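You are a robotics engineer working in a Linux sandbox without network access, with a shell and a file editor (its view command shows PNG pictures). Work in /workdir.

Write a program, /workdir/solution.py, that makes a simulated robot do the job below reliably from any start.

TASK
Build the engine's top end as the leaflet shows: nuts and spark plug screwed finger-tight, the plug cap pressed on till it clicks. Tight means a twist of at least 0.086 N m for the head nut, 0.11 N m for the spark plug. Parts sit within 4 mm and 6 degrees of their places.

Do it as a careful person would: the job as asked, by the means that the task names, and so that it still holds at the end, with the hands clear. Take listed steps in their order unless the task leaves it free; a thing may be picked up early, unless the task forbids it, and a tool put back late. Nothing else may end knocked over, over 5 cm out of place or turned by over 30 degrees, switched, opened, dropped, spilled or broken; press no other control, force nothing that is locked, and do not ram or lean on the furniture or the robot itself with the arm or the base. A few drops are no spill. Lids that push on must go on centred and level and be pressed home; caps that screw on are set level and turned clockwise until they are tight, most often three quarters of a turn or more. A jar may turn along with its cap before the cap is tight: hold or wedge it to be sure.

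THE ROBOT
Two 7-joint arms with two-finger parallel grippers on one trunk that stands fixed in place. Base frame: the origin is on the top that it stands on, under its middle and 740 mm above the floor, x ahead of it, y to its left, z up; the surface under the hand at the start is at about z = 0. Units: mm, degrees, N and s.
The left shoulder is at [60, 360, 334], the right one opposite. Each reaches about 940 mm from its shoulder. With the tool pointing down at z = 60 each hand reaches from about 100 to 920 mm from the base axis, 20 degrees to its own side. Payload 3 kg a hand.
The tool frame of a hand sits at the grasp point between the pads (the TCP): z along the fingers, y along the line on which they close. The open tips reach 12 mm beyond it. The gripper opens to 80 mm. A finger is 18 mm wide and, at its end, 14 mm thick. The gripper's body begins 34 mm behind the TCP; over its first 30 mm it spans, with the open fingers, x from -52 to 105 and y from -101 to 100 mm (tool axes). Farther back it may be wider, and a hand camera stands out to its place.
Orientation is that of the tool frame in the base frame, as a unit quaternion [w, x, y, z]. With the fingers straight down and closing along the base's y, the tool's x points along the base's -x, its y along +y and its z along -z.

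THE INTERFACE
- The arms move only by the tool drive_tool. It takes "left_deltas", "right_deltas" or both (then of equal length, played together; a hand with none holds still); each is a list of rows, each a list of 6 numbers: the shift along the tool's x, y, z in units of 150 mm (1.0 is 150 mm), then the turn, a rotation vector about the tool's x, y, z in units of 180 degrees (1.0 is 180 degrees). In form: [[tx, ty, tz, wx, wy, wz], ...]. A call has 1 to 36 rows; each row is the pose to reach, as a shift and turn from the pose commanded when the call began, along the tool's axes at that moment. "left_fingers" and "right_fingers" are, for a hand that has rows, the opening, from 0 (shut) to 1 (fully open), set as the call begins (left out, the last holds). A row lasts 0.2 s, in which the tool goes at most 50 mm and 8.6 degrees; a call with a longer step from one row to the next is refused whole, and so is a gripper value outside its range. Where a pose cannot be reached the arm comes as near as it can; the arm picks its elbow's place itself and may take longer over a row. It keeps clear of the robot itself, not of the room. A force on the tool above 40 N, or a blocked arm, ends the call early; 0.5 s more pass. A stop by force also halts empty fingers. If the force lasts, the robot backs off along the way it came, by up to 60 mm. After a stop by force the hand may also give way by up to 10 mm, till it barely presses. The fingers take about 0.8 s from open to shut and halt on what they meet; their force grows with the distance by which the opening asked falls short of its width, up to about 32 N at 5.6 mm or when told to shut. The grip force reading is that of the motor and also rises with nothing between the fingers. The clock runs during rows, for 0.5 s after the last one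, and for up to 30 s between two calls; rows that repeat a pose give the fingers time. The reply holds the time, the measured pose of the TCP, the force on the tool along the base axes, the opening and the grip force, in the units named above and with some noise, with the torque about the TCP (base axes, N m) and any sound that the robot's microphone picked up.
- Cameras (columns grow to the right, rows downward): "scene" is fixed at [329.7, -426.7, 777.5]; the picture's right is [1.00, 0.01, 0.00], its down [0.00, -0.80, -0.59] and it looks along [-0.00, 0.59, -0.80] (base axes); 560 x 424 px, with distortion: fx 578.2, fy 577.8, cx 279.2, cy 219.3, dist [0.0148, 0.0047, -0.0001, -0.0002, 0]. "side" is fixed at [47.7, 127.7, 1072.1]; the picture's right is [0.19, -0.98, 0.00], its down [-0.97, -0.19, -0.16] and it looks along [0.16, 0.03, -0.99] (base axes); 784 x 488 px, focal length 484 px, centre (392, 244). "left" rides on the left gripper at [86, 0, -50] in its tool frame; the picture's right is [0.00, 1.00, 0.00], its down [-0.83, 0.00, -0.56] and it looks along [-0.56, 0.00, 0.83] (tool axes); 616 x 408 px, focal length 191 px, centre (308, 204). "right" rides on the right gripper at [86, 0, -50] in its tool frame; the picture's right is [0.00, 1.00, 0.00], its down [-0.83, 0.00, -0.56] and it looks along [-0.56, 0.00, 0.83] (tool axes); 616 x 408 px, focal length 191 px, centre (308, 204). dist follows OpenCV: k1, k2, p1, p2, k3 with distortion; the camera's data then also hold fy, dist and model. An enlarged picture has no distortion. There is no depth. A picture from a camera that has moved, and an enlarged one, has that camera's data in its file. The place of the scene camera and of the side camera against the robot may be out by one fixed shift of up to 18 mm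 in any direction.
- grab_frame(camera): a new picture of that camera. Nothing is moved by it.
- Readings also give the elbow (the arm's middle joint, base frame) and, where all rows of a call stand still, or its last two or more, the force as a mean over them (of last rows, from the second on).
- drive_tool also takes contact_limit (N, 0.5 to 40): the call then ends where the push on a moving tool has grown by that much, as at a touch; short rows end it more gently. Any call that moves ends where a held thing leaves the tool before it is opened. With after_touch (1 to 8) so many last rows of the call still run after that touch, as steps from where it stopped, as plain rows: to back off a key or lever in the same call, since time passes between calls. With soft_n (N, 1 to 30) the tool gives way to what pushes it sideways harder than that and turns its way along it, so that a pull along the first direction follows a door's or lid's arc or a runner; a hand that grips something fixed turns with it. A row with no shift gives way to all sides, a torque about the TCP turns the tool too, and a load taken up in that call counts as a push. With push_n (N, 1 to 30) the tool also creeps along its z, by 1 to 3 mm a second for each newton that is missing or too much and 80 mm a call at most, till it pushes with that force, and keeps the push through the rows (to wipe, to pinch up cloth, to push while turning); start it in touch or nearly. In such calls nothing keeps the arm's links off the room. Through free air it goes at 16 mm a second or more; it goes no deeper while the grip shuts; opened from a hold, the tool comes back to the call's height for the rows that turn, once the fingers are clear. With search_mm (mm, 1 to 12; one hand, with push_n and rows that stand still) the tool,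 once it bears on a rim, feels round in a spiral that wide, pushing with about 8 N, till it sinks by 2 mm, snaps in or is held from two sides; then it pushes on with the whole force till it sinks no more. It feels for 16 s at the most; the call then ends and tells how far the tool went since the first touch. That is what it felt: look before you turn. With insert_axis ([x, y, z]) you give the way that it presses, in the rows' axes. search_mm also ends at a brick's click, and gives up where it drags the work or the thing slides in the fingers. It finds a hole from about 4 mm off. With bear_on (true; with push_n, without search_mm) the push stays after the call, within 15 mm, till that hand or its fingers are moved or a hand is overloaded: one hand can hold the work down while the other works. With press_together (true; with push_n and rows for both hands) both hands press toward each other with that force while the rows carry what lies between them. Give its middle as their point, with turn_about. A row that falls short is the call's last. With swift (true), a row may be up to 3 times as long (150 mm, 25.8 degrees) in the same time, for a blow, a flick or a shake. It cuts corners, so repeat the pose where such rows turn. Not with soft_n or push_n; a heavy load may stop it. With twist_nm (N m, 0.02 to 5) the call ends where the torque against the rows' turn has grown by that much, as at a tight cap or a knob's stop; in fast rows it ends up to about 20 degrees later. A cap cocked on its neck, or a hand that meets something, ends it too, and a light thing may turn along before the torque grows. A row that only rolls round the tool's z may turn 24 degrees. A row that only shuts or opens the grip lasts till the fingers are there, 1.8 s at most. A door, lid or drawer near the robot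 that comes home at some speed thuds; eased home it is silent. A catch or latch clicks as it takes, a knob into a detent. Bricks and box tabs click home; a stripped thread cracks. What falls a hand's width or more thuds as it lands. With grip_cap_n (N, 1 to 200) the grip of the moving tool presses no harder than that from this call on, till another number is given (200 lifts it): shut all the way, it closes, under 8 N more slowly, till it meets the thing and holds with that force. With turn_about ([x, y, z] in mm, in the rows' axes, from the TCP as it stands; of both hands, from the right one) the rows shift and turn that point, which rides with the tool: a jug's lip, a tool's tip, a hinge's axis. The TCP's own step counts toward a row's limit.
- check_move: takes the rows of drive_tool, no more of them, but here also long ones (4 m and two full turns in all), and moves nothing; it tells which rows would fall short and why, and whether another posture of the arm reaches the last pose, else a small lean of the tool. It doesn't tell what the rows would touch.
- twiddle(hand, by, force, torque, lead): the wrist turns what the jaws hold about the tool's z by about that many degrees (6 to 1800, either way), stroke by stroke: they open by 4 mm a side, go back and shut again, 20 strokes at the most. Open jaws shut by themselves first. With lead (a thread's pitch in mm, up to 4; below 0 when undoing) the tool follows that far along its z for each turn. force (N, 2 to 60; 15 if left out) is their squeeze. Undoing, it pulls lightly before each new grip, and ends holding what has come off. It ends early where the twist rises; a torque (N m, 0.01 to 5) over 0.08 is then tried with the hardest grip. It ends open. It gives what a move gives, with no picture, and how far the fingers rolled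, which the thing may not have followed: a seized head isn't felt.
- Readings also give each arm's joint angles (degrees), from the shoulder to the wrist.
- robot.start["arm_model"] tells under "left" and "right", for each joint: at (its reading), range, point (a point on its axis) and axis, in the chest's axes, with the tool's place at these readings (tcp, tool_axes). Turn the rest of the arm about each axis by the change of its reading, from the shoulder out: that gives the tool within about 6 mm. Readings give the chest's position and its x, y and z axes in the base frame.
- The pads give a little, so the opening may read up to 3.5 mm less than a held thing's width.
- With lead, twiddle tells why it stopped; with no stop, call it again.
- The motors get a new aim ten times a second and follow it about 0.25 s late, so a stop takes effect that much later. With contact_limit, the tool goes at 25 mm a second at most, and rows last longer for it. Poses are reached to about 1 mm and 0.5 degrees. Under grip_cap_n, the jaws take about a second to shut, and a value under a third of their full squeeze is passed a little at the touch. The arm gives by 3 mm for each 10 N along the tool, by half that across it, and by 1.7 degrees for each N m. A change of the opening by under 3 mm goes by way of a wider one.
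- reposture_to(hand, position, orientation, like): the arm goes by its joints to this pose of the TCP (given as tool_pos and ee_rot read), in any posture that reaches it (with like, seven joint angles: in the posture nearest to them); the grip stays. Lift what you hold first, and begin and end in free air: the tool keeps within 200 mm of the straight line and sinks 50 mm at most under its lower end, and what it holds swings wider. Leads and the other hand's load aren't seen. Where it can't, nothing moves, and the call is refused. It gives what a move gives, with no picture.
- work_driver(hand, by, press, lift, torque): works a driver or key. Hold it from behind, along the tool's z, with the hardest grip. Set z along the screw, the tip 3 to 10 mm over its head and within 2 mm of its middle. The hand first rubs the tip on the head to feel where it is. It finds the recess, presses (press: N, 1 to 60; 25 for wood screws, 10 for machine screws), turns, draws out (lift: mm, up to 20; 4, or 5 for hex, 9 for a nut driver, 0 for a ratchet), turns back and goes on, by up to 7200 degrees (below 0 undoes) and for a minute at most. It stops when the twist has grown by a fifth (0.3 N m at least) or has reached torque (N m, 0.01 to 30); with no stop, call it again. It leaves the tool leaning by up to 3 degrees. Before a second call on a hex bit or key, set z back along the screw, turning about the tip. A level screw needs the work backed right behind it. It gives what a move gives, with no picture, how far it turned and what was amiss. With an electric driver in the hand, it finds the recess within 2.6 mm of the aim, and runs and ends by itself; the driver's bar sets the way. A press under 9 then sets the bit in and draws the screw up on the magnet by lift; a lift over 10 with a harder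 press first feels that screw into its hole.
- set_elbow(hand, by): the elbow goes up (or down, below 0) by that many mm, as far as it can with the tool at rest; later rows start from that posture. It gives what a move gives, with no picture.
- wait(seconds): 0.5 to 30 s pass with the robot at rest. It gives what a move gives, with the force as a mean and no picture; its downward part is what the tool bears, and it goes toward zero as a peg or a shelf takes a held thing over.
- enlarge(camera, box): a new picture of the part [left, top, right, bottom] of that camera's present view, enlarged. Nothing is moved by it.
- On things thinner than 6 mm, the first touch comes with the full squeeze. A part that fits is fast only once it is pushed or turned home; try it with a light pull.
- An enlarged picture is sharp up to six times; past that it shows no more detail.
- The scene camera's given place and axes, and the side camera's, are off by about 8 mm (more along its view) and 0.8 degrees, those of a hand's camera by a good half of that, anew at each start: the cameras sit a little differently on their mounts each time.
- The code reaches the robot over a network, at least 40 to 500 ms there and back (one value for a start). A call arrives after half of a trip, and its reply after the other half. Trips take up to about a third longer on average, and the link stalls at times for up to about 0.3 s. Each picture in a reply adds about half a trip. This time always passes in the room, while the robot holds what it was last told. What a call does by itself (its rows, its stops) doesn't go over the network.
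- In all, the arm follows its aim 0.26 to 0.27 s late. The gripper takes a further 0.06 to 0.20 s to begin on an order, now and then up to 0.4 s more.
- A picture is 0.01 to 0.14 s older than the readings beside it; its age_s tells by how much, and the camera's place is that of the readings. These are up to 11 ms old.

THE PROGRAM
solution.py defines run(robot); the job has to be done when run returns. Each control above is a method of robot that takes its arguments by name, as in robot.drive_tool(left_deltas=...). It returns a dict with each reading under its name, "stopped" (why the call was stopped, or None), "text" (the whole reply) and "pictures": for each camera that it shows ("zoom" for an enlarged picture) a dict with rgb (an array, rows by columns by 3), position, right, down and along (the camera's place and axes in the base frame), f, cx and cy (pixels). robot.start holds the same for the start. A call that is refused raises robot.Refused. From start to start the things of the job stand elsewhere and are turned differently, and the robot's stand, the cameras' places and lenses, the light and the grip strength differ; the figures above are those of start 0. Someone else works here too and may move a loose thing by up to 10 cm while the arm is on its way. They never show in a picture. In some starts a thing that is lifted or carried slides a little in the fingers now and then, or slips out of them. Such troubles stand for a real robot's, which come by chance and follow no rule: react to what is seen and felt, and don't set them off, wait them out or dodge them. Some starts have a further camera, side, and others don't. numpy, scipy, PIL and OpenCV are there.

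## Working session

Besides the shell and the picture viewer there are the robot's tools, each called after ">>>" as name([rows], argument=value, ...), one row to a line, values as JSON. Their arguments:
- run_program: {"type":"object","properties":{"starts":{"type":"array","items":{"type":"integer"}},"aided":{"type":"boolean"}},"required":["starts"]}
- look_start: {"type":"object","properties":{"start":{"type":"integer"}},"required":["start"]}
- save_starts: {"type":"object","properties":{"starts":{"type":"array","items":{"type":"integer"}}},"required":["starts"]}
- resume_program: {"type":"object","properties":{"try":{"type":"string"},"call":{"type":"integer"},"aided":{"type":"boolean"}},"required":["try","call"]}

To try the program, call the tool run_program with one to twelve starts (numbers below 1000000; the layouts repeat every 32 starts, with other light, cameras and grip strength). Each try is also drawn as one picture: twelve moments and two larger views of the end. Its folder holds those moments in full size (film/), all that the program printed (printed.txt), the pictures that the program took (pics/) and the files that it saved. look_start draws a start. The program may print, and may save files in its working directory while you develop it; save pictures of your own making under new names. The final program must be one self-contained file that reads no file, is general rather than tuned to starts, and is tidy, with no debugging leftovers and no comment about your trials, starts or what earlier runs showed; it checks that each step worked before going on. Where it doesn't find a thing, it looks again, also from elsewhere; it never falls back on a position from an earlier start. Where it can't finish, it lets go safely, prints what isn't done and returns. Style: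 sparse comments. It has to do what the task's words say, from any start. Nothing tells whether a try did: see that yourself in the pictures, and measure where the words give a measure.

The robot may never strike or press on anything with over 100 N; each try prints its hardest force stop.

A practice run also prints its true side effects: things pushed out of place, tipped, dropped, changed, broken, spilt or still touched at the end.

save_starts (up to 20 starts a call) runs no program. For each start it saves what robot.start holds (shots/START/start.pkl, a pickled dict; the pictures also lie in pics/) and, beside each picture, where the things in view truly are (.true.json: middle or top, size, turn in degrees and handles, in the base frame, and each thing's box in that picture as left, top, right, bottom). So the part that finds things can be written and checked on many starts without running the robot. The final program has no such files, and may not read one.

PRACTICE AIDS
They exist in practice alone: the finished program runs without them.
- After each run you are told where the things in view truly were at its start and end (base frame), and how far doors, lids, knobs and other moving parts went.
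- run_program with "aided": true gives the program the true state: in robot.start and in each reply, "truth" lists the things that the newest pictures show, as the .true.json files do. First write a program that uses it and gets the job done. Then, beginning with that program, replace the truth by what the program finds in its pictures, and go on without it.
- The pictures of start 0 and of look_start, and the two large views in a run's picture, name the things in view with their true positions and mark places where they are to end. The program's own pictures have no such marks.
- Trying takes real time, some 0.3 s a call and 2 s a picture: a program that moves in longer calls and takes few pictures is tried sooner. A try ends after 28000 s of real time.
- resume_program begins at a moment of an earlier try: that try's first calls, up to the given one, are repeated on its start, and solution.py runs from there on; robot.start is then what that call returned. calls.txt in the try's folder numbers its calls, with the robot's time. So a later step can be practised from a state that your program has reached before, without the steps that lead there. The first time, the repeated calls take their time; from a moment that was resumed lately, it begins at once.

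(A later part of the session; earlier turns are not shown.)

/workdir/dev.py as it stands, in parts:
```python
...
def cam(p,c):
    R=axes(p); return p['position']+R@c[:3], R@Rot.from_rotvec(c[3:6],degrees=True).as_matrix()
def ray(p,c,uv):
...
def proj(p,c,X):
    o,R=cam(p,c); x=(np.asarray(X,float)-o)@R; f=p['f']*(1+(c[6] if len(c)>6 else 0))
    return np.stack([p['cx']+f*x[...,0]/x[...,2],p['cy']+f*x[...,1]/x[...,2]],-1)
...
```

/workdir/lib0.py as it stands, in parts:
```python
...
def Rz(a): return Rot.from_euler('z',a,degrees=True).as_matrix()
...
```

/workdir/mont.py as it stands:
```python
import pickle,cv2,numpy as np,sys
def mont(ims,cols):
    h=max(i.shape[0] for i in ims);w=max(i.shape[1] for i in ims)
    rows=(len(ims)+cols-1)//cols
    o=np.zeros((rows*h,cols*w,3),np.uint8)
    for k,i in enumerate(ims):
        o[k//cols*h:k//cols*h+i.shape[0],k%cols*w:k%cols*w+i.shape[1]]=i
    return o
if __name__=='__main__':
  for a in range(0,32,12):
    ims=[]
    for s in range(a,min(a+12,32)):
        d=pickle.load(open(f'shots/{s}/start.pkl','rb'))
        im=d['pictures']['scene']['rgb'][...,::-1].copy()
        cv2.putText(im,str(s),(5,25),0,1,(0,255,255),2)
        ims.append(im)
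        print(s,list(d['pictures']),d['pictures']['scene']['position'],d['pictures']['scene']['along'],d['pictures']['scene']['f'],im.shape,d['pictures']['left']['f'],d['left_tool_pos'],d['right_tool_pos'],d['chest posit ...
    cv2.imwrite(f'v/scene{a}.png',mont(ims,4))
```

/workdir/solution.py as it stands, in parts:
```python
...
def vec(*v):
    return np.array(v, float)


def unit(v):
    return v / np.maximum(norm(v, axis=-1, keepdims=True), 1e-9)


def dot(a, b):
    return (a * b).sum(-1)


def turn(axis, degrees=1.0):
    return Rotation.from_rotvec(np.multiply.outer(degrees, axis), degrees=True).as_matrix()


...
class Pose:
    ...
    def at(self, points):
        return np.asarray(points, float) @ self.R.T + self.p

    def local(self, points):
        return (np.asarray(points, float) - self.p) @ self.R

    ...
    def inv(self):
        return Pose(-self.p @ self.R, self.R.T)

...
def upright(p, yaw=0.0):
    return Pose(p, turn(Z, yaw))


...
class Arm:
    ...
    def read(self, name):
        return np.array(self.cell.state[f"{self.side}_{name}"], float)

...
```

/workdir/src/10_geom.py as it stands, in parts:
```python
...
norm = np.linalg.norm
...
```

View /workdir/v/a.png

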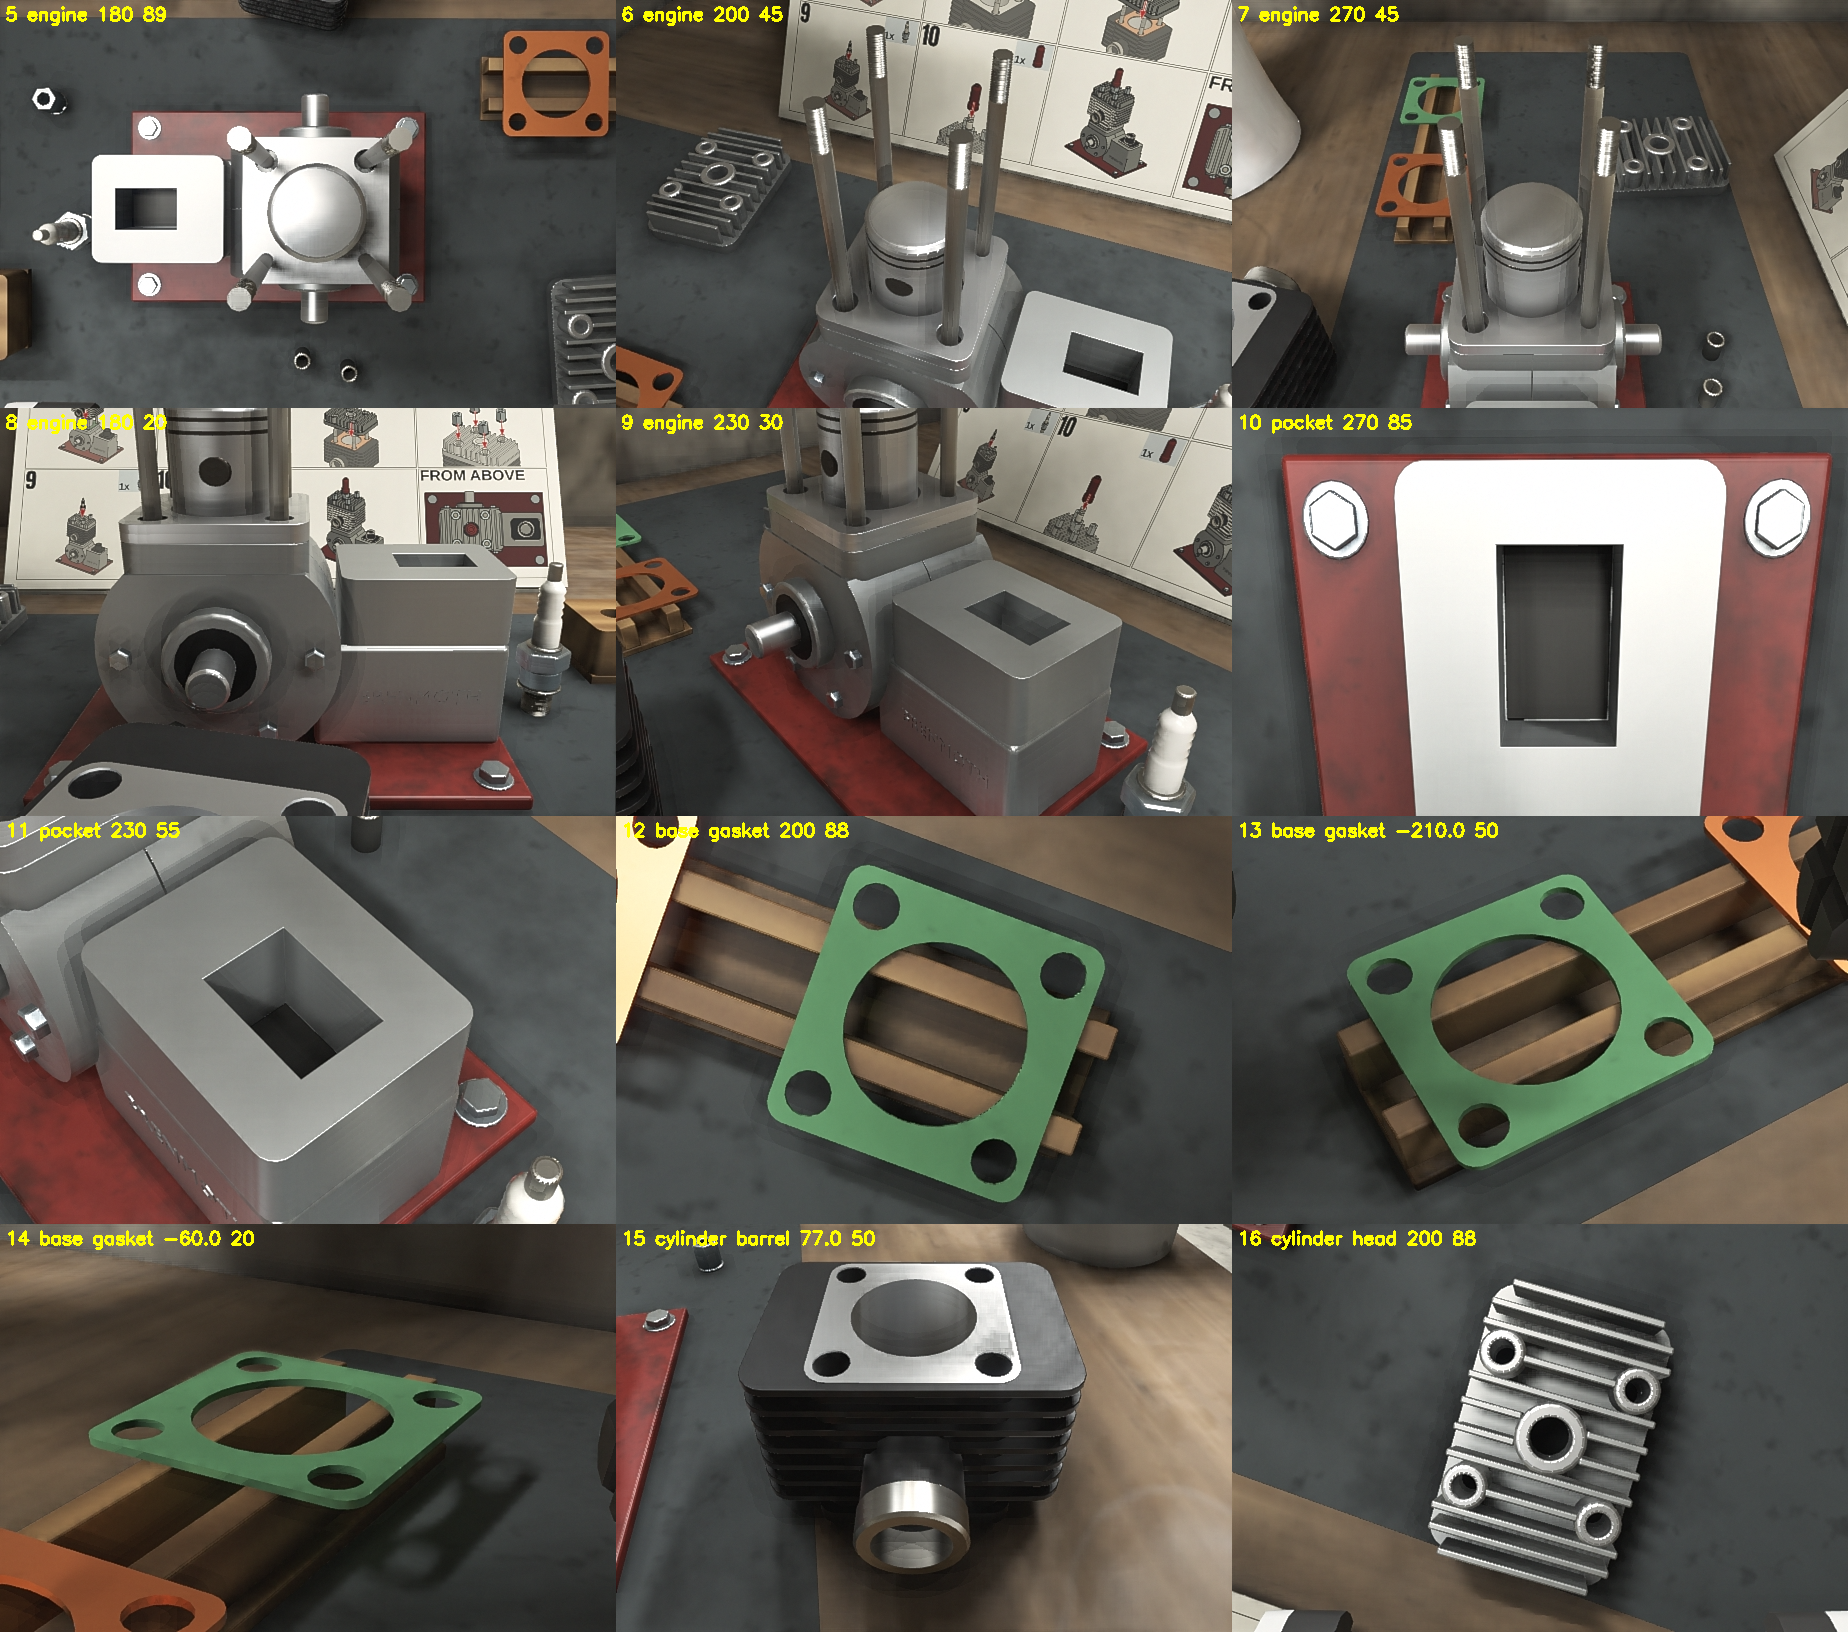

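View /workdir/v/b.png

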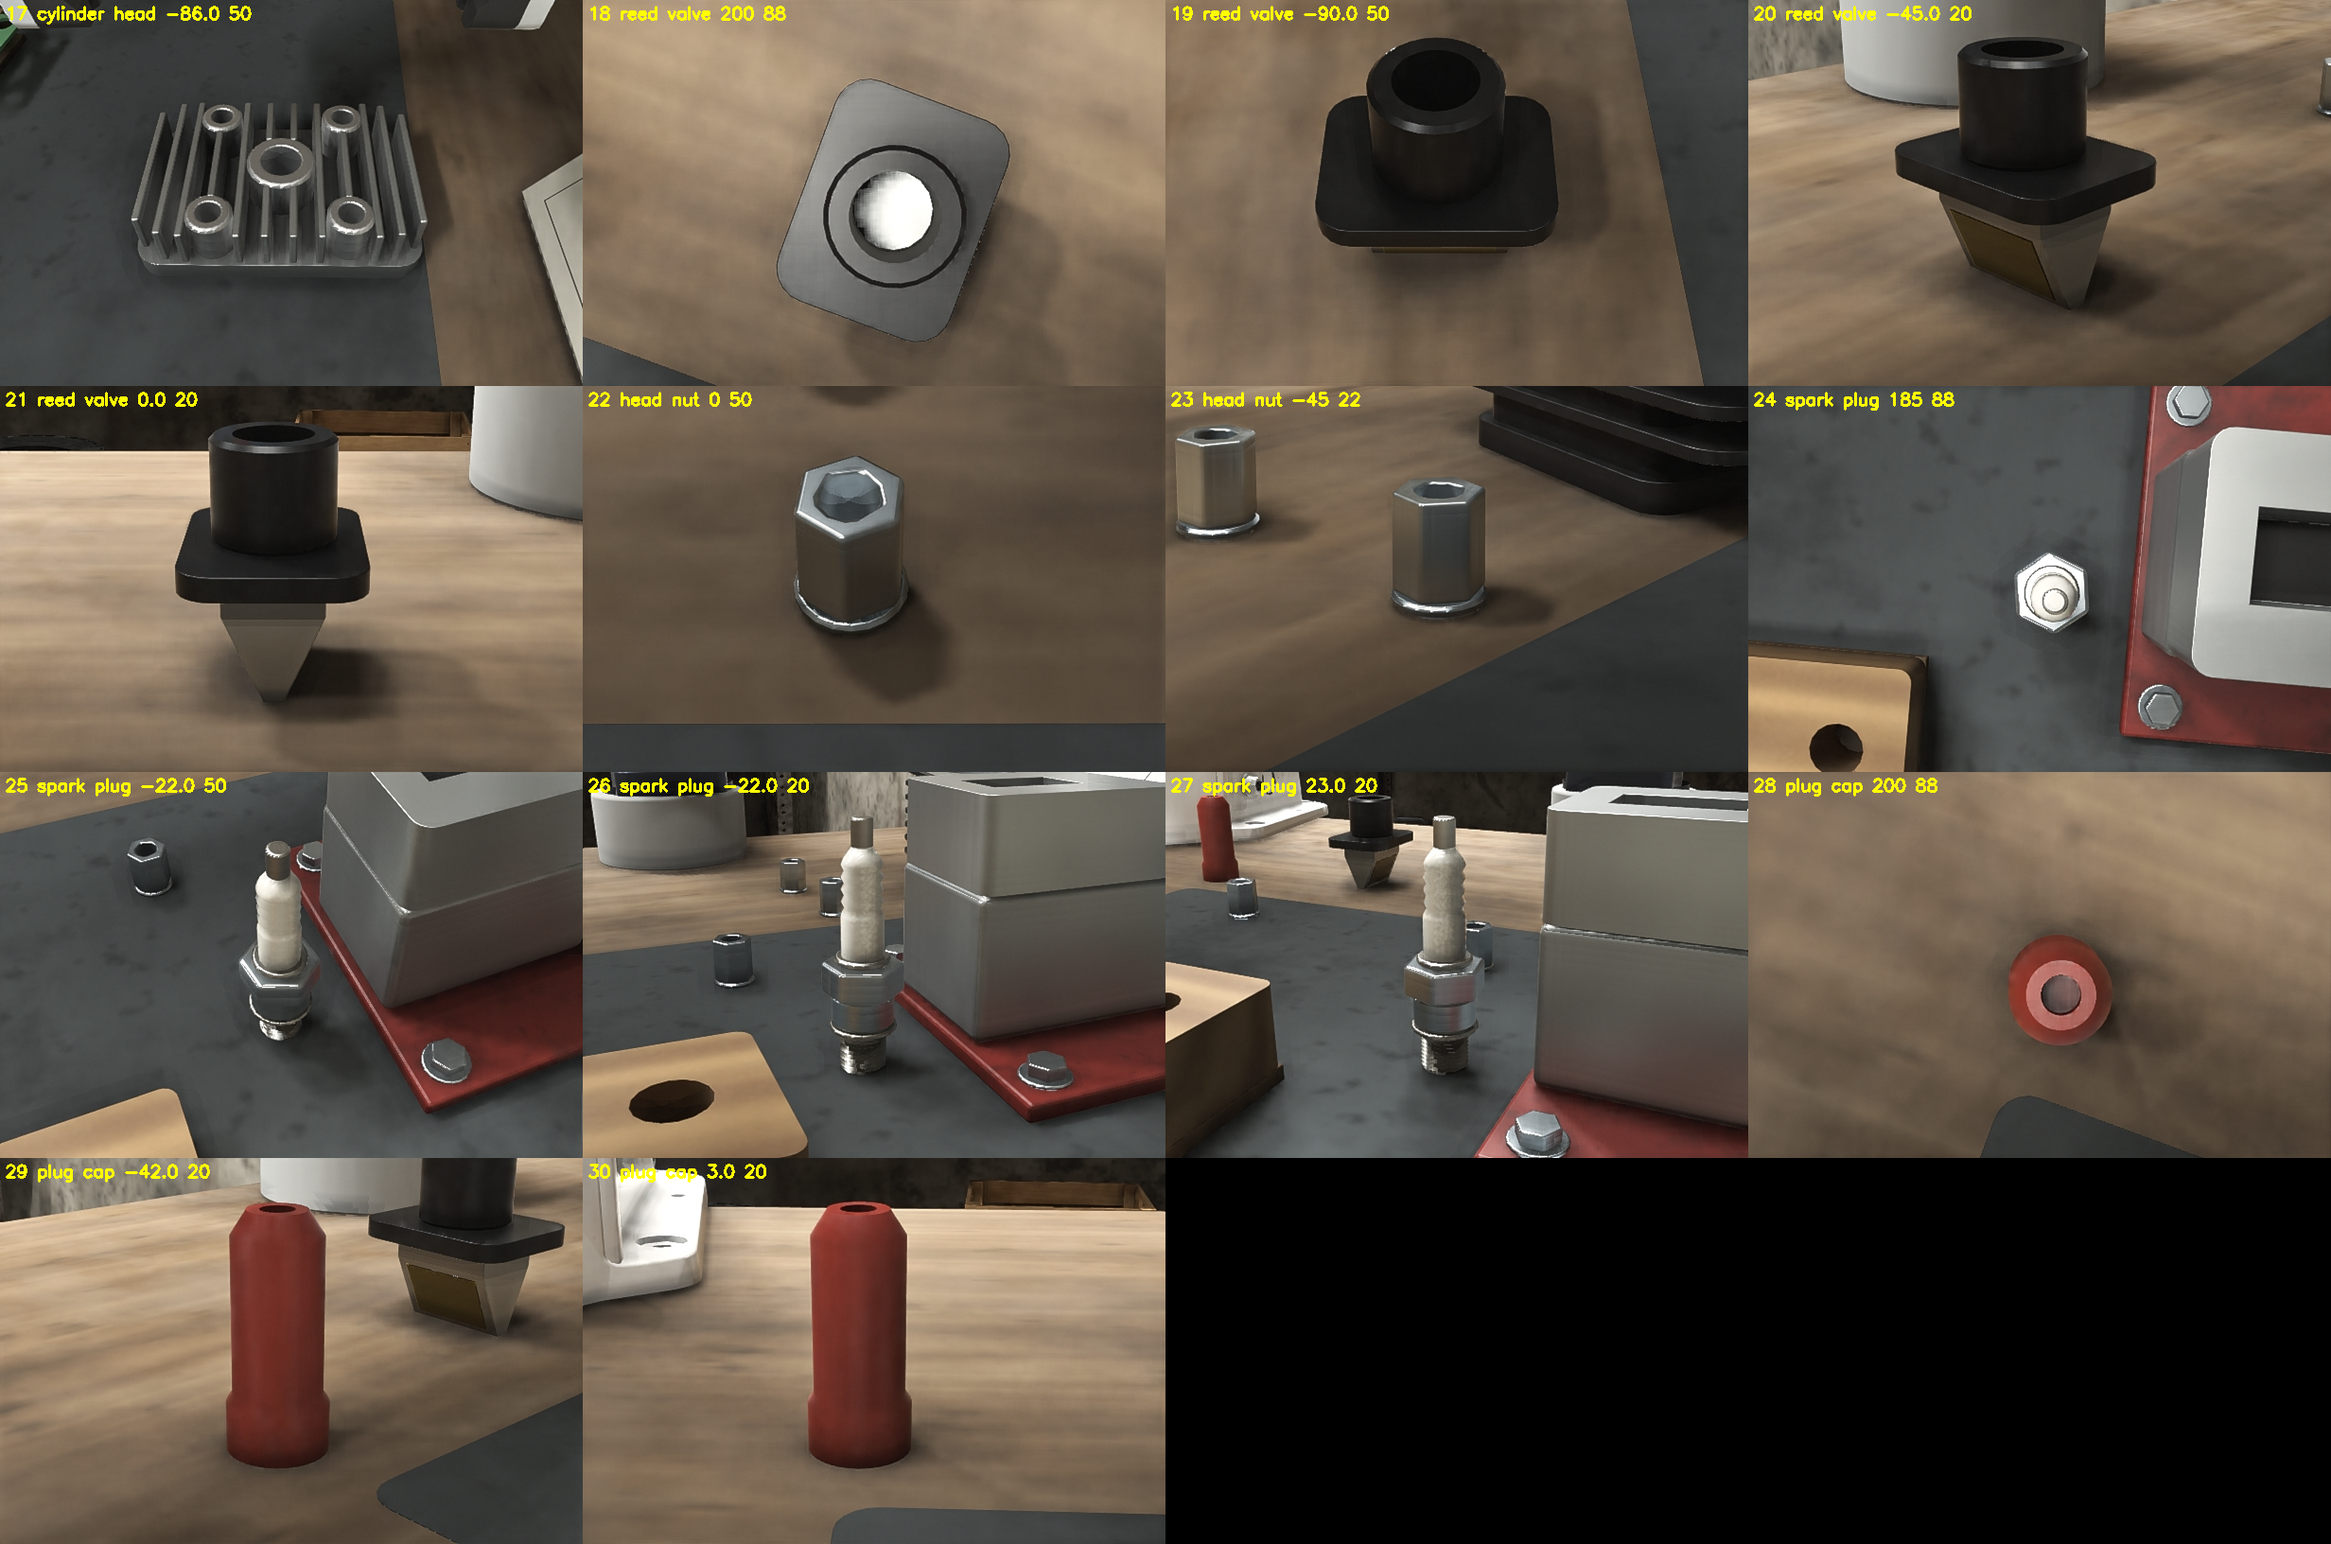

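```bash
cd /workdir; cat >> dev.py <<'E'
def plane(p,c,o,ex,ey,a0,a1,b0,b1,s,grid=5):
    A,B=np.meshgrid(np.arange(a0,a1,s)+s/2,np.arange(b1,b0,-s)-s/2)
    uv=(proj(p,c,np.array(o)+A[...,None]*ex+B[...,None]*ey)-.5).astype('f4')
    im=cv2.remap(p['rgb'][...,::-1].copy(),uv[...,0],uv[...,1],cv2.INTER_CUBIC)
    im=(255*(im/255.)**.7).astype('u1')
    for a in np.arange(np.ceil(a0/grid)*grid,a1,grid):
        r=int((a-a0)/s); im[::4,r]=(0,255,255); cv2.putText(im,f'{a:g}',(r,10),0,.35,(0,255,255))
    for b in np.arange(np.floor(b1/grid)*grid,b0,-grid):
        r=int((b1-b)/s); im[r,::4]=(0,255,255); cv2.putText(im,f'{b:g}',(0,r),0,.35,(0,255,255))
    return im
def side(p,c,o,w,z0,z1,s,grid=5):
    d=np.array(o)-p['position'];d[2]=0;d/=np.linalg.norm(d)
    return plane(p,c,o,np.cross(d,[0,0,1]),np.array([0,0,1.]),-w,w,z0,z1,s,grid)
def top(p,c,o,yaw,w,h,s,grid=5):
    R=Rz(yaw);return plane(p,c,o,R[:,0],R[:,1],-w,w,-h,h,s,grid)
def hcat(ims):
    h=max(i.shape[0] for i in ims);return np.hstack([np.pad(i,((0,h-i.shape[0]),(0,4),(0,0))) for i in ims])
def vcat(ims):
    w=max(i.shape[1] for i in ims);return np.vstack([np.pad(i,((0,4),(0,w-i.shape[1]),(0,0))) for i in ims])
E
python3 - <<'E'
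from dev import *
L=pickle.load(open('runs/008_start7/log.pkl','rb'))
c=np.array([-3.7,-2.85,-3.926,0.454,0.015,-0.226])
a=hcat([side(L[27],c,(334,13,0),16,-5,78,.12),side(L[30],c,(174,-208,0),16,-5,55,.12),side(L[21],c,(148,-117,0),24,-5,55,.12),vcat([side(L[23],c,(180,56,0),12,-4,23,.08),top(L[22],c,(180,56,18),54,12,12,.08)]),top(L[18],c,(148,-117,28),0,27,22,.12)])
b=hcat([top(L[12],c,(245,400,20),0,36,36,.15),top(L[15],c,(162,161,66),167,55,45,.18),top(L[16],c,(412,339,24),4,55,40,.18)])
cv2.imwrite('v/a.png',vcat([a,b]))
E
```

```text
(no output)
```

View /workdir/v/a.png

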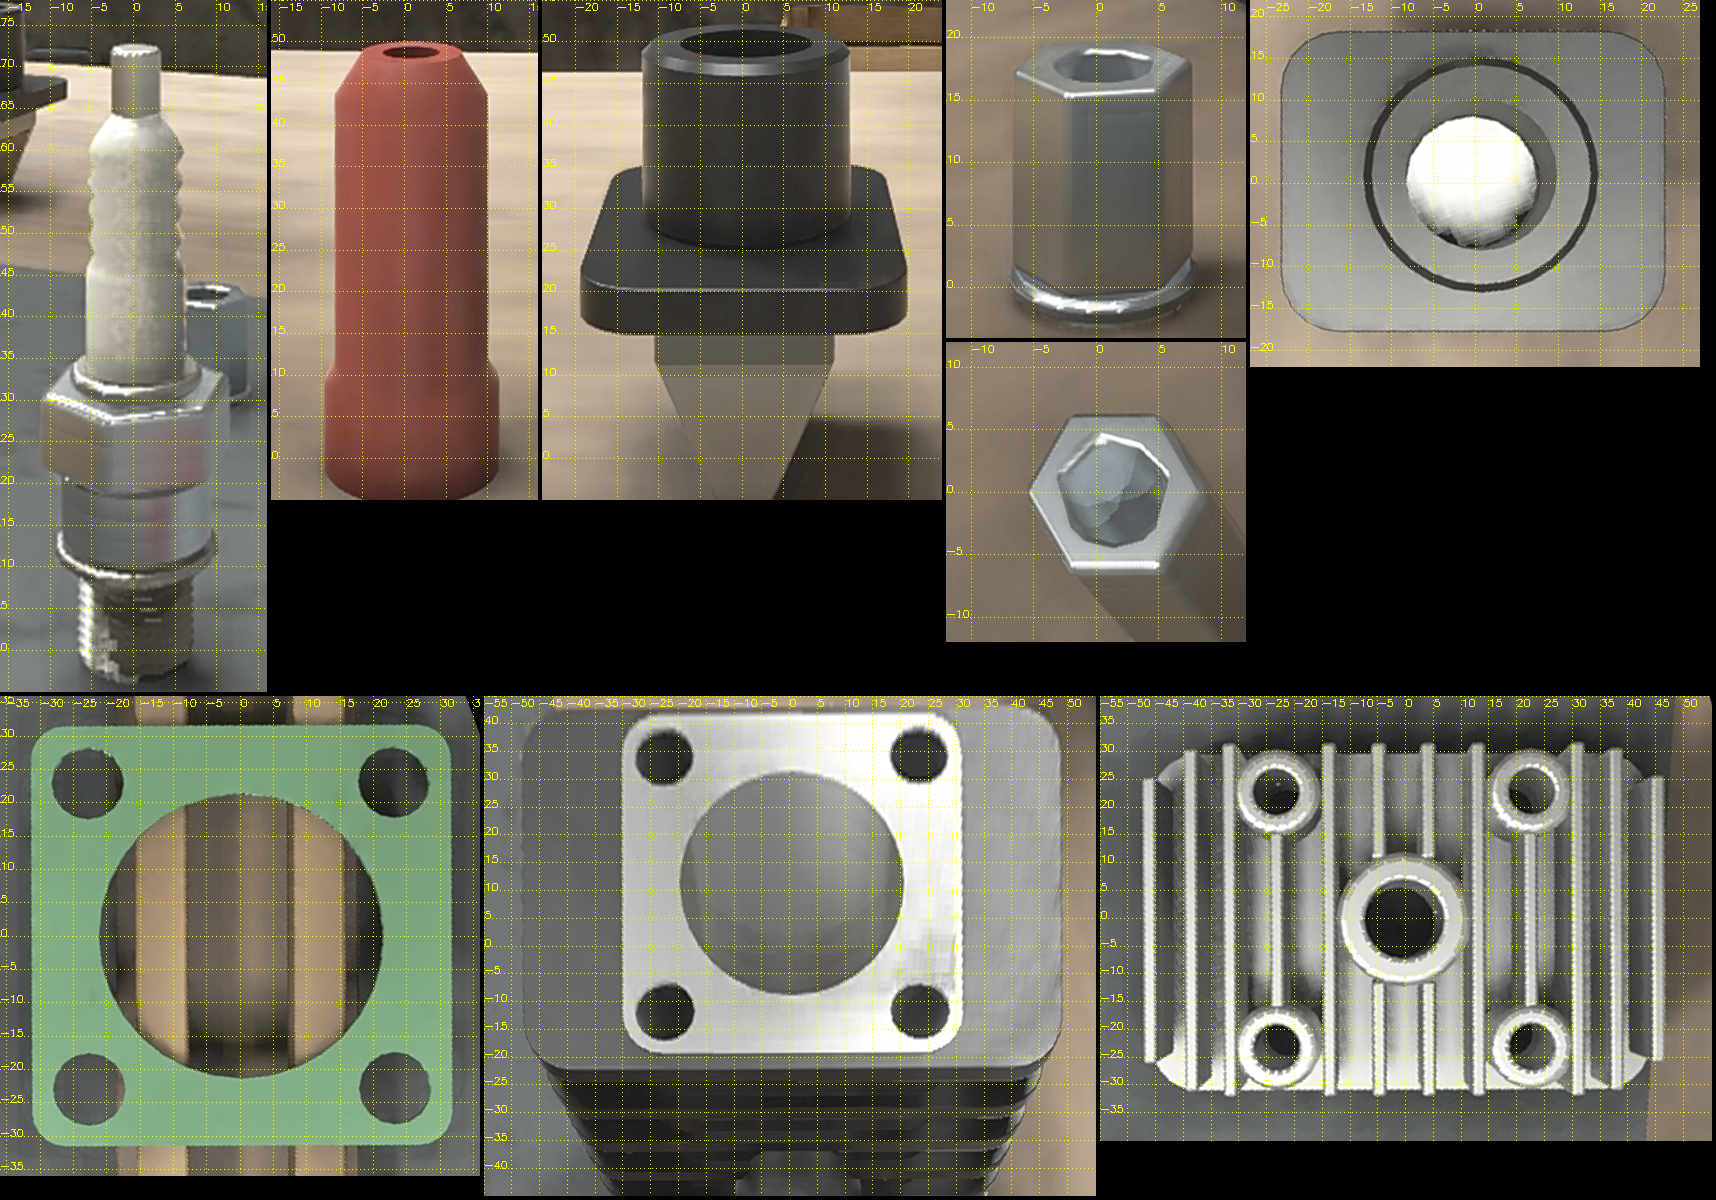

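```bash
cd /workdir; python3 - <<'E'
from dev import *
L=pickle.load(open('runs/008_start7/log.pkl','rb'))
c=np.array([-3.7,-2.85,-3.926,0.454,0.015,-0.226])
ex,ey,ez=np.eye(3)
a=hcat([top(L[10],c,(320,70,79),0,34,45,.16),top(L[11],c,(320,70,79),0,34,45,.16),top(L[5],c,(320,155,101),0,40,45,.16),top(L[6],c,(320,155,101),0,40,45,.16)])
b=hcat([plane(L[6],c,(297,155,0),-ey,ez,-40,40,150,210,.16),plane(L[7],c,(320,132,0),ex,ez,-40,40,150,210,.16),side(L[7],c,(320,155,0),30,95,155,.16),top(L[5],c,(320,155,200),0,32,30,.16)])
cv2.imwrite('v/a.png',vcat([a,b]))
E
```

```text
(no output)
```

View /workdir/v/a.png

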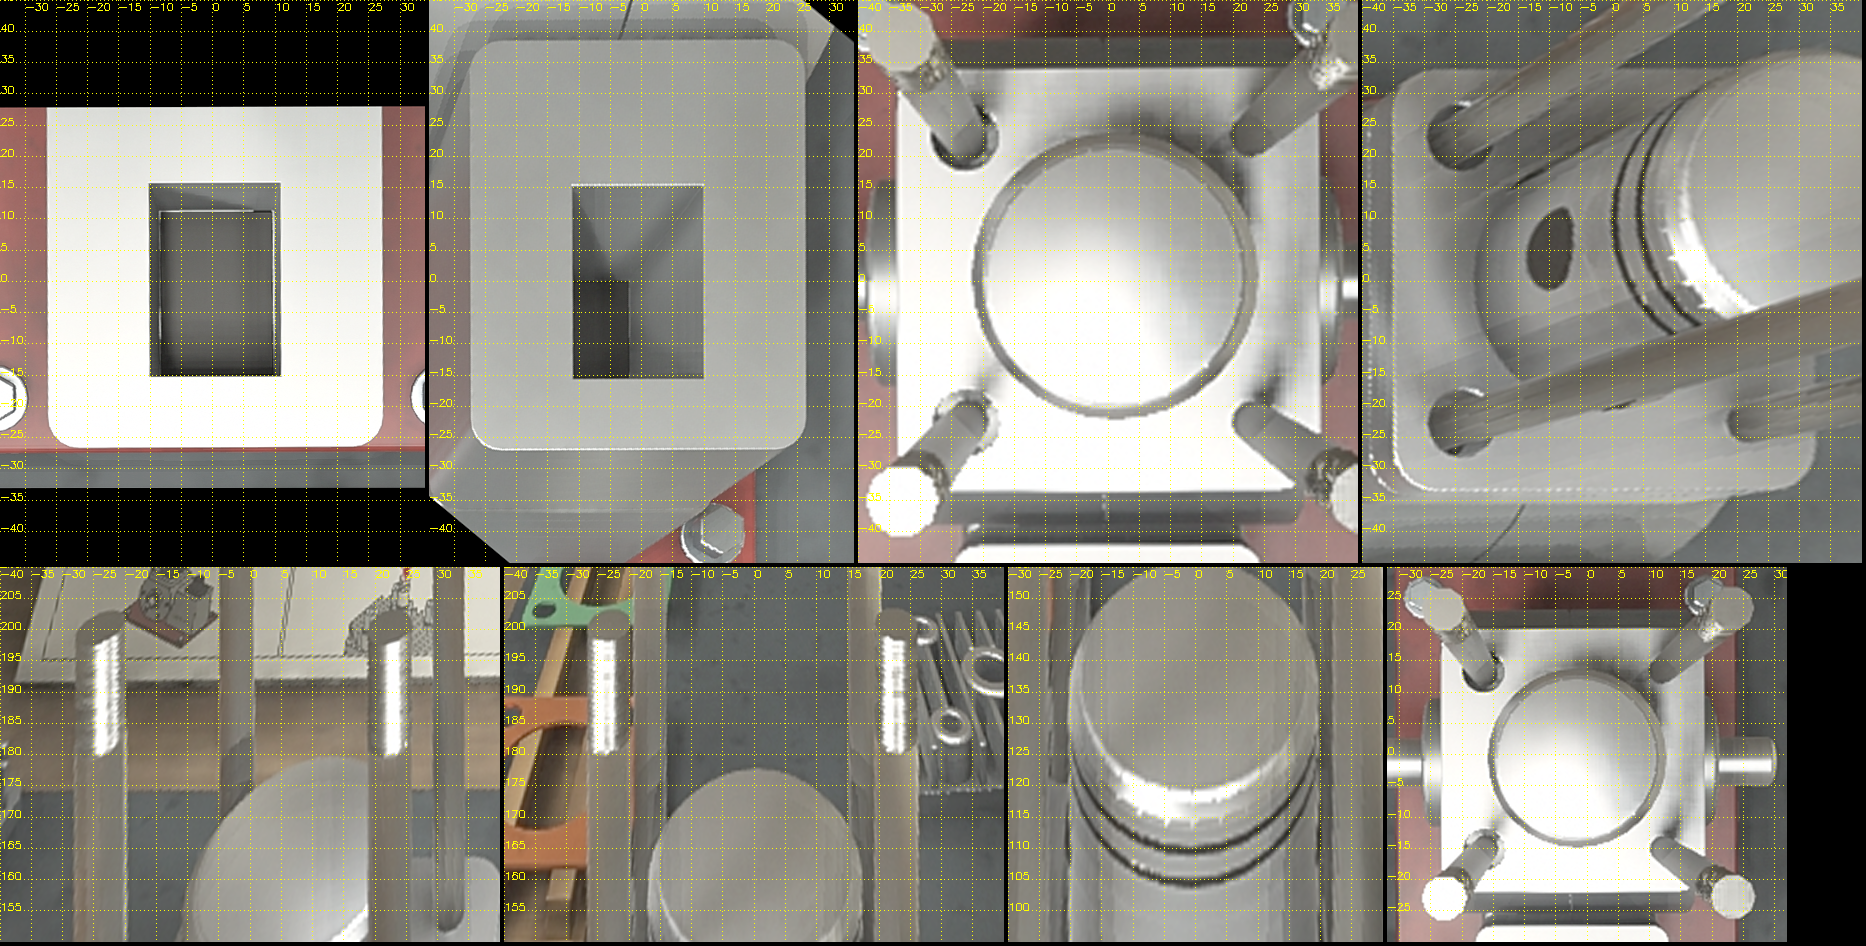

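```bash
cd /workdir; cat > src/50_shape.py <<'E'
def ring(radius, z, x=0.0, y=0.0, sides=0):
    n = sides or int(np.clip(radius * 3, 16, 40))
    a = np.arange(n) * 2 * np.pi / n
    r = radius / np.cos(np.pi / n) ** (1.0 if sides else 0.7)
    return np.c_[x + r * np.cos(a), y + r * np.sin(a), np.full(n, z)]


def square(half_x, half_y, z, corner=0.0, x=0.0, y=0.0):
    a = np.radians(np.linspace(0, 90, 6) if corner else [45])
    return np.vstack([np.c_[x + sx * (half_x - corner) + corner * np.cos(a + k * np.pi / 2),
                            y + sy * (half_y - corner) + corner * np.sin(a + k * np.pi / 2), np.full(len(a), z)]
                      for k, (sx, sy) in enumerate(((1, 1), (-1, 1), (-1, -1), (1, -1)))])


class Body:
    """A convex body between a lower and an upper outline; `show` weighs its top rim, sides and bottom rim."""

    def __init__(self, low, high, show=(1, 1, 1), frame=Pose()):
        if np.isscalar(high):
            high = np.c_[low[:, :2], np.full(len(low), high)]
        self.low, self.high, self.show = frame.at(low), frame.at(high), show
        self.up = frame.R[:, 2]
        self.sides = unit(np.cross(np.roll(self.low, -1, 0) - self.low, self.high - self.low))
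        self.normals = np.vstack([self.sides, self.up, -self.up])
        self.offsets = dot(self.normals, np.vstack([self.low, self.high[0], self.low[0]]))

    def edges(self):
        up, before = np.tile(self.up, (len(self.low), 1)), np.roll(self.sides, 1, 0)
        return [(self.high, np.roll(self.high, -1, 0), self.sides, up, self.show[0]),
                (self.low, self.high, self.sides, before, self.show[1]),
                (self.low, np.roll(self.low, -1, 0), self.sides, -up, self.show[2])]

    def hides(self, points, eye):
        depth = points @ self.normals.T - self.offsets + 0.25
        rate = (eye - points) @ self.normals.T
        t = -depth / np.where(abs(rate) < 1e-9, 1e-9, rate)
        return np.where(rate < 0, t, 0).max(1) < np.where(rate >= 0, t, 1).min(1)


def block(solid):
    return Body(square(*solid.half[:2], -solid.half[2], 0.98 * solid.corner), solid.half[2], frame=solid.pose)


class Shape:
    """The edges of a thing: those of its bodies, and marks (outline, weight, facing) on their faces."""

    def __init__(self, bodies, marks=(), step=1.0):
        self.bodies = bodies
        edges = [e for b in bodies for e in b.edges()]
        edges += [(m, np.roll(m, -1, 0), *[np.tile(facing, (len(m), 1))] * 2, w) for m, w, facing in marks]
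        rows = []
        for starts, ends, lefts, rights, weight in edges:
            for a, b, n, m in zip(starts, ends, lefts, rights) if weight else ():
                count = int(np.ceil(norm(b - a) / step))
                sharp = not 0.9 < n @ m < 1 - 1e-9
                rows += [np.r_[a + (b - a) * (k + 0.5) / count, unit(b - a), n, m, sharp, weight * norm(b - a) / count]
                         for k in range(count)]
        rows = np.array(rows)
        self.points, self.tangents, self.lefts, self.rights = np.split(rows[:, :12], 4, 1)
        self.sharp, self.weights = rows[:, 12] > 0, rows[:, 13]

    def seen_from(self, eye):
        """The points, tangents and weights of the edges that show from a place in the thing's frame."""
        left, right = dot(eye - self.points, self.lefts) > 0, dot(eye - self.points, self.rights) > 0
        k = np.flatnonzero(np.where(self.sharp, left | right, left != right))
        for body in self.bodies:
            k = k[~body.hides(self.points[k], eye)]
        return self.points[k], self.tangents[k], self.weights[k]


def rod(radius, z0, z1, show=(1, 1, 1), x=0.0, y=0.0, sides=0, frame=Pose()):
    return Body(ring(radius, z0, x, y, sides), z1, show, frame)


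def cone(r0, z0, r1, z1, show=(1, 1, 1)):
    return Body(ring(r0, z0), ring(r0, z1) * vec(r1 / r0, r1 / r0, 1), show)


def hole(radius, z, x=0.0, y=0.0, weight=1.0):
    return ring(radius, z, x, y), weight, Z


E
cat > src/55_parts.py <<'E'
STUDS = [(-23.0, 23.0), (23.0, -23.0), (-23.0, -23.0), (23.0, 23.0)]
DECK, STUD_TOP, POCKET_TOP, POCKET_Y = 101.0, 200.5, 79.0, -85.0
SIDEWAYS = Pose((0, 0, 0), turn(Y, 90))

ENGINE = Shape(
    [Body(square(60, 92.5, 0, 0, y=-25), 6, (1, 0, 0)),
     Body(square(27, 33, 6, 5, y=-79), POCKET_TOP, (1, 0.3, 0.3)),
     Body(square(34, 34, 86, 6), DECK, (1, 0, 0)),
     rod(45, -34, 34, (0, 0, 0), frame=Pose((0, 0, 50)) @ SIDEWAYS),
     rod(7.5, -64, 64, (0, 0, 0), frame=Pose((0, 0, 50)) @ SIDEWAYS),
     rod(19.5, DECK, 134, (0, 1, 0))] + [rod(3.5, DECK, STUD_TOP, (2, 1, 0), x, y) for x, y in STUDS],
    [(square(10.5, 15.5, POCKET_TOP, y=POCKET_Y), 2, Z)] + [hole(5.3, DECK, x, y) for x, y in STUDS[::2]], 2.0)
REED = Shape([Body(square(15, 3, 0), square(15, 9.6, 20), (0, 0.5, 0.5)), Body(square(15, 9.6, 20), 25, (0, 0.5, 0)),
              Body(square(23, 18, 25, 7), 30, (1, 0.5, 1)), rod(12.5, 30, 49.5, (1, 1, 0.3))], [hole(8, 50)])
DOWEL = Shape([rod(5, 0, 16)], [hole(4, 16)], 0.6)
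GASKET = Shape([Body(square(31.5, 31.5, 0, 5), 2, (1, 0, 0.5))],
               [hole(21.3, 2)] + [hole(5.3, 2, x, y) for x, y in STUDS], 1.5)
BARREL = Shape([Body(square(49, 33, 14, 10), 66, (1, 0.2, 0)), Body(square(33, 33, 0, 5), 14, (0, 0, 0)),
                rod(14, 33, 57, (1, 0.7, 0), frame=Pose((0, 0, 28), turn(X, 90)))],
               [(square(30.5, 30.5, 66, 5), 1, Z), hole(20, 66)] + [hole(5.2, 66, x, y, 1.5) for x, y in STUDS], 1.5)
HEAD = Shape([Body(square(49, 33, 0, 12), 5, (0.3, 0, 0.5)), Body(square(46, 31, 5, 8), 23.5, (0, 0, 0))],
             [hole(11, 24), hole(7.3, 24)] + [hole(r, 24, x, y) for x, y in STUDS for r in (4.3, 7)], 1.0)
NUT = Shape([rod(7.6, 0, 1.2, (0.5, 0, 1)), rod(6.3, 1.2, 18, (1.5, 0.6, 0), sides=6)], [hole(4.2, 18, weight=1.5)], 0.7)
PLUG = Shape([rod(6.8, 0, 12, (0, 1, 0.7)), rod(9.2, 12, 22, (0, 1, 0.7)), rod(10.4, 22, 31.5, (1, 0.7, 0.7), sides=6),
              rod(7.8, 31.5, 33.5, (0.5, 0, 0)), rod(5.9, 33.5, 46, (0, 1, 0.5)), rod(5.4, 46, 60, (0, 1, 0)),
              cone(5.4, 60, 3.6, 64, (0, 1, 0)), rod(3, 64, 72.5, (2, 1, 1))])
CAP = Shape([rod(10.4, 0, 9, (0, 1, 1)), cone(10.4, 9, 9.2, 12, (0, 1, 0)), rod(9.2, 12, 43.5, (0, 1, 0)),
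             cone(9.2, 43.5, 6.2, 49, (1, 1, 0))], [hole(3.5, 49, weight=1.5)])


E
cat > src/60_view.py <<'E'
def sample(image, uv):
    flat = uv.reshape(-1, 2).astype(np.float32)
    rows = np.pad(flat, ((0, -len(flat) % 4096 + 4096), (0, 0))).reshape(-1, 4096, 2)
    return cv2.remap(image, rows, None, cv2.INTER_LINEAR).reshape(-1, image.shape[2])[:len(flat)].reshape(*uv.shape[:-1], -1)


def edge_field(image):
    """Thin ridges on a picture's edges, near 1 whatever their contrast, as cosine and sine of twice their normal."""
    smooth = cv2.GaussianBlur(np.sqrt(image.astype(np.float32) + 4), (0, 0), 0.8)
    gx, gy = cv2.Scharr(smooth, -1, 1, 0) / 32, cv2.Scharr(smooth, -1, 0, 1) / 32
    xx, yy, xy = (gx * gx).sum(2), (gy * gy).sum(2), (gx * gy).sum(2)
    floor = 0.012 + 4 * np.percentile((xx + yy)[::3, ::3], 30)
    return np.dstack([xx - yy, 2 * xy]) / (cv2.dilate(xx + yy, np.ones((3, 3))) + np.float32(floor))[..., None]


class View:
    """A picture, the pose of its camera, and the bodies that stand in its way."""

    def __init__(self, picture, mount=Pose(), screens=()):
        axes = np.array([picture["right"], picture["down"], picture["along"]]).T
        self.given = Pose(picture["position"], Rotation.from_matrix(axes).as_matrix())
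        self.pose = self.given @ mount
        self.rgb, self.f = picture["rgb"], picture["f"]
        self.centre = vec(picture["cx"], picture["cy"]) - 0.5
        self.screens = list(screens)
        self.fields = {}

    def pixels(self, seen):
        return self.centre + self.f * seen[..., :2] / np.maximum(seen[..., 2:], 1e-3)

    def project(self, points):
        return self.pixels(self.pose.local(points))

    def scale(self, point):
        return self.f / max(self.pose.local(point)[2], 20)

    def shows(self, points, border=2):
        uv = self.project(points)
        ok = (uv > border).all(1) & (uv < vec(*self.rgb.shape[1::-1]) - 1 - border).all(1)
        for body in self.screens:
            ok[ok] = ~body.hides(points[ok], self.pose.p)
        return ok

    def field(self, blur=0.0):
        level = round(2 * np.log2(blur)) if blur > 0.7 else None
        if level not in self.fields:
            if level is None:
                self.fields[level] = edge_field(self.rgb)
            else:
                sigma = 2 ** (level / 2)
                self.fields[level] = cv2.GaussianBlur(self.field(), (0, 0), sigma) * np.float32(np.hypot(1, sigma / 0.9) ** 0.8)
        return self.fields[level]

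    def edges(self, shape, pose):
        points, tangents, weights = shape.seen_from(pose.local(self.pose.p))
        keep = self.shows(pose.at(points))
        return points[keep], tangents[keep], weights[keep]

    def trace(self, points, tangents):
        """Where edge points (camera frame) show, their normals there, and how much they are foreshortened."""
        uv = self.pixels(points)
        along = (self.pixels(points + 0.1 * tangents) - uv) * points[..., 2:] / (0.1 * self.f)
        length = np.maximum(norm(along, axis=-1), 1e-6)
        return uv, along[..., ::-1] * vec(1, -1) / length[..., None], length

    def response(self, uv, normals, blur=0.0):
        nx, ny = normals[..., 0], normals[..., 1]
        return dot(sample(self.field(blur), uv), np.stack([nx * nx - ny * ny, 2 * nx * ny], -1))


def match(shape, views, poses, blur):
    """How well the shape's edges show, 0 to 1, at each of some poses that lie near the first."""
    R, p = np.array([x.R for x in poses]), np.array([x.p for x in poses])
    total, count = np.zeros(len(poses)), 1e-6
    for view in views:
        points, tangents, weights = view.edges(shape, poses[0])
        if len(points) < 8:
            continue
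        thin = slice(None, None, len(points) * len(poses) // 250000 + 1)
        rot = (view.pose.R.T @ R).transpose(0, 2, 1)
        uv, normals, length = view.trace(points[thin] @ rot + view.pose.local(p)[:, None], tangents[thin] @ rot)
        w = weights[thin] * length * thin.step
        total += (w * np.minimum(view.response(uv, normals, blur * view.scale(poses[0].p)), 1)).sum(1)
        count += w.sum(1)
    return total / count


def adjust(shape, views, place, spread, widths, start=None):
    """Moves the parameters of place(x, view), the shape's pose as that view takes it, till the edges fit.

    `spread` is how far each parameter is expected to be from zero; `widths` (mm) narrow down the search for edges.
    """
    spread = np.array(spread, float)
    x = np.zeros(len(spread)) if start is None else np.array(start, float)
    for width in widths:
        rates, profiles, weights = [], [], []
        offsets = np.linspace(-4 * width, 4 * width, 33)
        for view in views:
            pose = place(x, view)
            points, tangents, w = view.edges(shape, pose)
            if len(points) < 8:
                continue
            seen = view.pose.inv @ pose
            uv, normals, length = view.trace(seen.at(points), tangents @ seen.R.T)
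            scale = view.f / seen.at(points)[:, 2]
            moved = [view.project(place(x + 0.01 * e, view).at(points)) - uv for e in np.eye(len(x))]
            rates.append(100 * dot(np.array(moved), normals).T / scale[:, None])
            line = uv[:, None] + normals[:, None] * np.multiply.outer(scale, offsets)[..., None]
            profiles.append(np.maximum(view.response(line, normals[:, None], width * scale.mean() / 5), 0) ** 2)
            weights.append(w * length)
        if not rates:
            break
        J, profile, w = np.vstack(rates), np.vstack(profiles), np.concatenate(weights)
        step = np.zeros(len(x))
        for _ in range(15):
            pull = profile * np.exp(-0.5 * ((offsets - (J @ step)[:, None]) / width) ** 2)
            mass = pull.sum(1)
            trust = w * mass / (mass + 0.4 / width) / (6 * width ** 2)
            target = pull @ offsets / (mass + 1e-9)
            step = np.linalg.solve((J.T * trust) @ J + np.diag(spread ** -2), J.T @ (trust * target) - x / spread ** 2)
        x = x + step
    return x


def nudged(pose, x, pivot=None):
    """A pose shifted by x[:3] and turned by x[3:] about a point, both in the axes that it is given in."""
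    pivot, R = pose.p if pivot is None else pivot, turn(x[3:6])
    return Pose(pivot + R @ (pose.p - pivot) + x[:3], R @ pose.R)


E
cat > build.py <<'E'
import glob,sys
def source(upto='99'):
    return ''.join(open(f).read() for f in sorted(glob.glob('/workdir/src/*.py')) if f.split('/')[-1][:2]<=upto)
if __name__=='__main__':
    s=source(sys.argv[1] if len(sys.argv)>1 else '99')+''.join(open(f).read() for f in sys.argv[2:])
    compile(s,'solution.py','exec'); open('/workdir/solution.py','w').write(s.rstrip()+'\n')
E
cat > d2.py <<'E'
import pickle,time,glob,sys
from build import source
from mont import mont
from dev import hcat,vcat
exec(source('89'))
def overlay(view,items,crop=None,size=400,flip=False):
    im=view.rgb[...,::-1].copy(); im=(255*(im/255.)**.8).astype('u1')
    x0=y0=0;s=1
    P=[view.project(pose.at(view.edges(sh,pose)[0])) for sh,pose in items]
    if crop and sum(map(len,P)):
        a=np.vstack(P);c=(a.min(0)+a.max(0))/2;h=np.ptp(a,axis=0).max()*crop/2+4
        x0,y0=c-h;s=size/(2*h)
        im=cv2.warpAffine(im,np.array([[s,0,-x0*s],[0,s,-y0*s]]),(size,size),flags=cv2.INTER_CUBIC)
    elif crop: im=cv2.resize(im,(size,size))
    for k,a in enumerate(P):
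        for u in (a-(x0,y0))*s: cv2.circle(im,(int(u[0]*16),int(u[1]*16)),10,[(0,255,0),(255,0,255),(0,200,255)][k%3],-1,cv2.LINE_AA,4)
    return im[::-1,::-1].copy() if flip else im
def label(im,t):
    cv2.putText(im,t,(3,14),0,.45,(0,0,0),3);cv2.putText(im,t,(3,14),0,.45,(0,255,255),1);return im
np.set_printoptions(precision=2,suppress=True,linewidth=170)
E
cat > t.py <<'E'
from d2 import *
L=pickle.load(open('runs/008_start7/log.pkl','rb'))
c=np.array([-3.7,-2.85,-3.926,0.454,0.015,-0.226])
V=[View(p,Pose(c[:3],turn(c[3:]))) for p in L]
W=V[:12]
E0=upright((320,155,0))
def place(x,v):
    return v.pose@(v.given@Pose(c[:3]+x[:3],turn(c[3:]+x[3:6]))).inv@nudged(E0,np.r_[x[6:9],0,0,x[9]])
t=time.time()
x=adjust(ENGINE,W,place,[5]*3+[1]*3+[5,5,5,2],[1.5,.8,.4,.25,.25]);print(x,time.time()-t)
c=c+x[:6];E0=nudged(E0,np.r_[x[6:9],0,0,x[9]]);print(c,E0.p,E0.yaw)
V=[View(p,Pose(c[:3],turn(c[3:]))) for p in L]
ims=[]
for v in V[:12]:
    f=lambda x,v:E0+v.pose.R@np.r_[x,0]
    x=adjust(ENGINE,[v],f,[2,2],[.8,.4,.25]);print(x,v.pose.R@np.r_[x,0],match(ENGINE,[v],[E0,f(x,v)],0))
    ims.append(overlay(v,[(ENGINE,E0)]))
cv2.imwrite('v/a.png',mont(ims[3:12],3))
E
python3 t.py
```

```text
[ 0.46 -0.79  0.76 -0.11 -0.11  0.15 -0.23  0.47 -1.83  0.12] 0.5513691902160645
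[-3.24 -3.64 -3.17  0.35 -0.09 -0.07] [319.77 155.47  -1.83] 0.12335138449791445
[-0.39  0.14] [ 0.14 -0.39  0.  ] [0.56 0.58]
[0.1  0.25] [0.21 0.1  0.12] [0.54 0.56]
[-0.23 -0.3 ] [ 0.12 -0.33 -0.12] [0.47 0.47]
[-0.05  0.12] [-0.05  0.11  0.04] [0.51 0.51]
[-0.1  -0.14] [-0.15  0.06 -0.05] [0.53 0.54]
[-0.2   0.01] [ 0.01 -0.2   0.  ] [0.53 0.56]
[ 0.22 -0.01] [-0.08  0.2  -0.01] [0.5  0.55]
[0.05 0.22] [-0.06  0.15  0.15] [0.48 0.49]
[0.04 0.31] [0.11 0.04 0.29] [0.41 0.43]
[-0.05 -0.23] [-0.03 -0.12 -0.2 ] [0.49 0.56]
[-0.1  -0.12] [ 0.1  -0.1  -0.07] [0.61 0.62]
[0.05 0.01] [-0.03  0.03  0.  ] [0.7  0.71]
```

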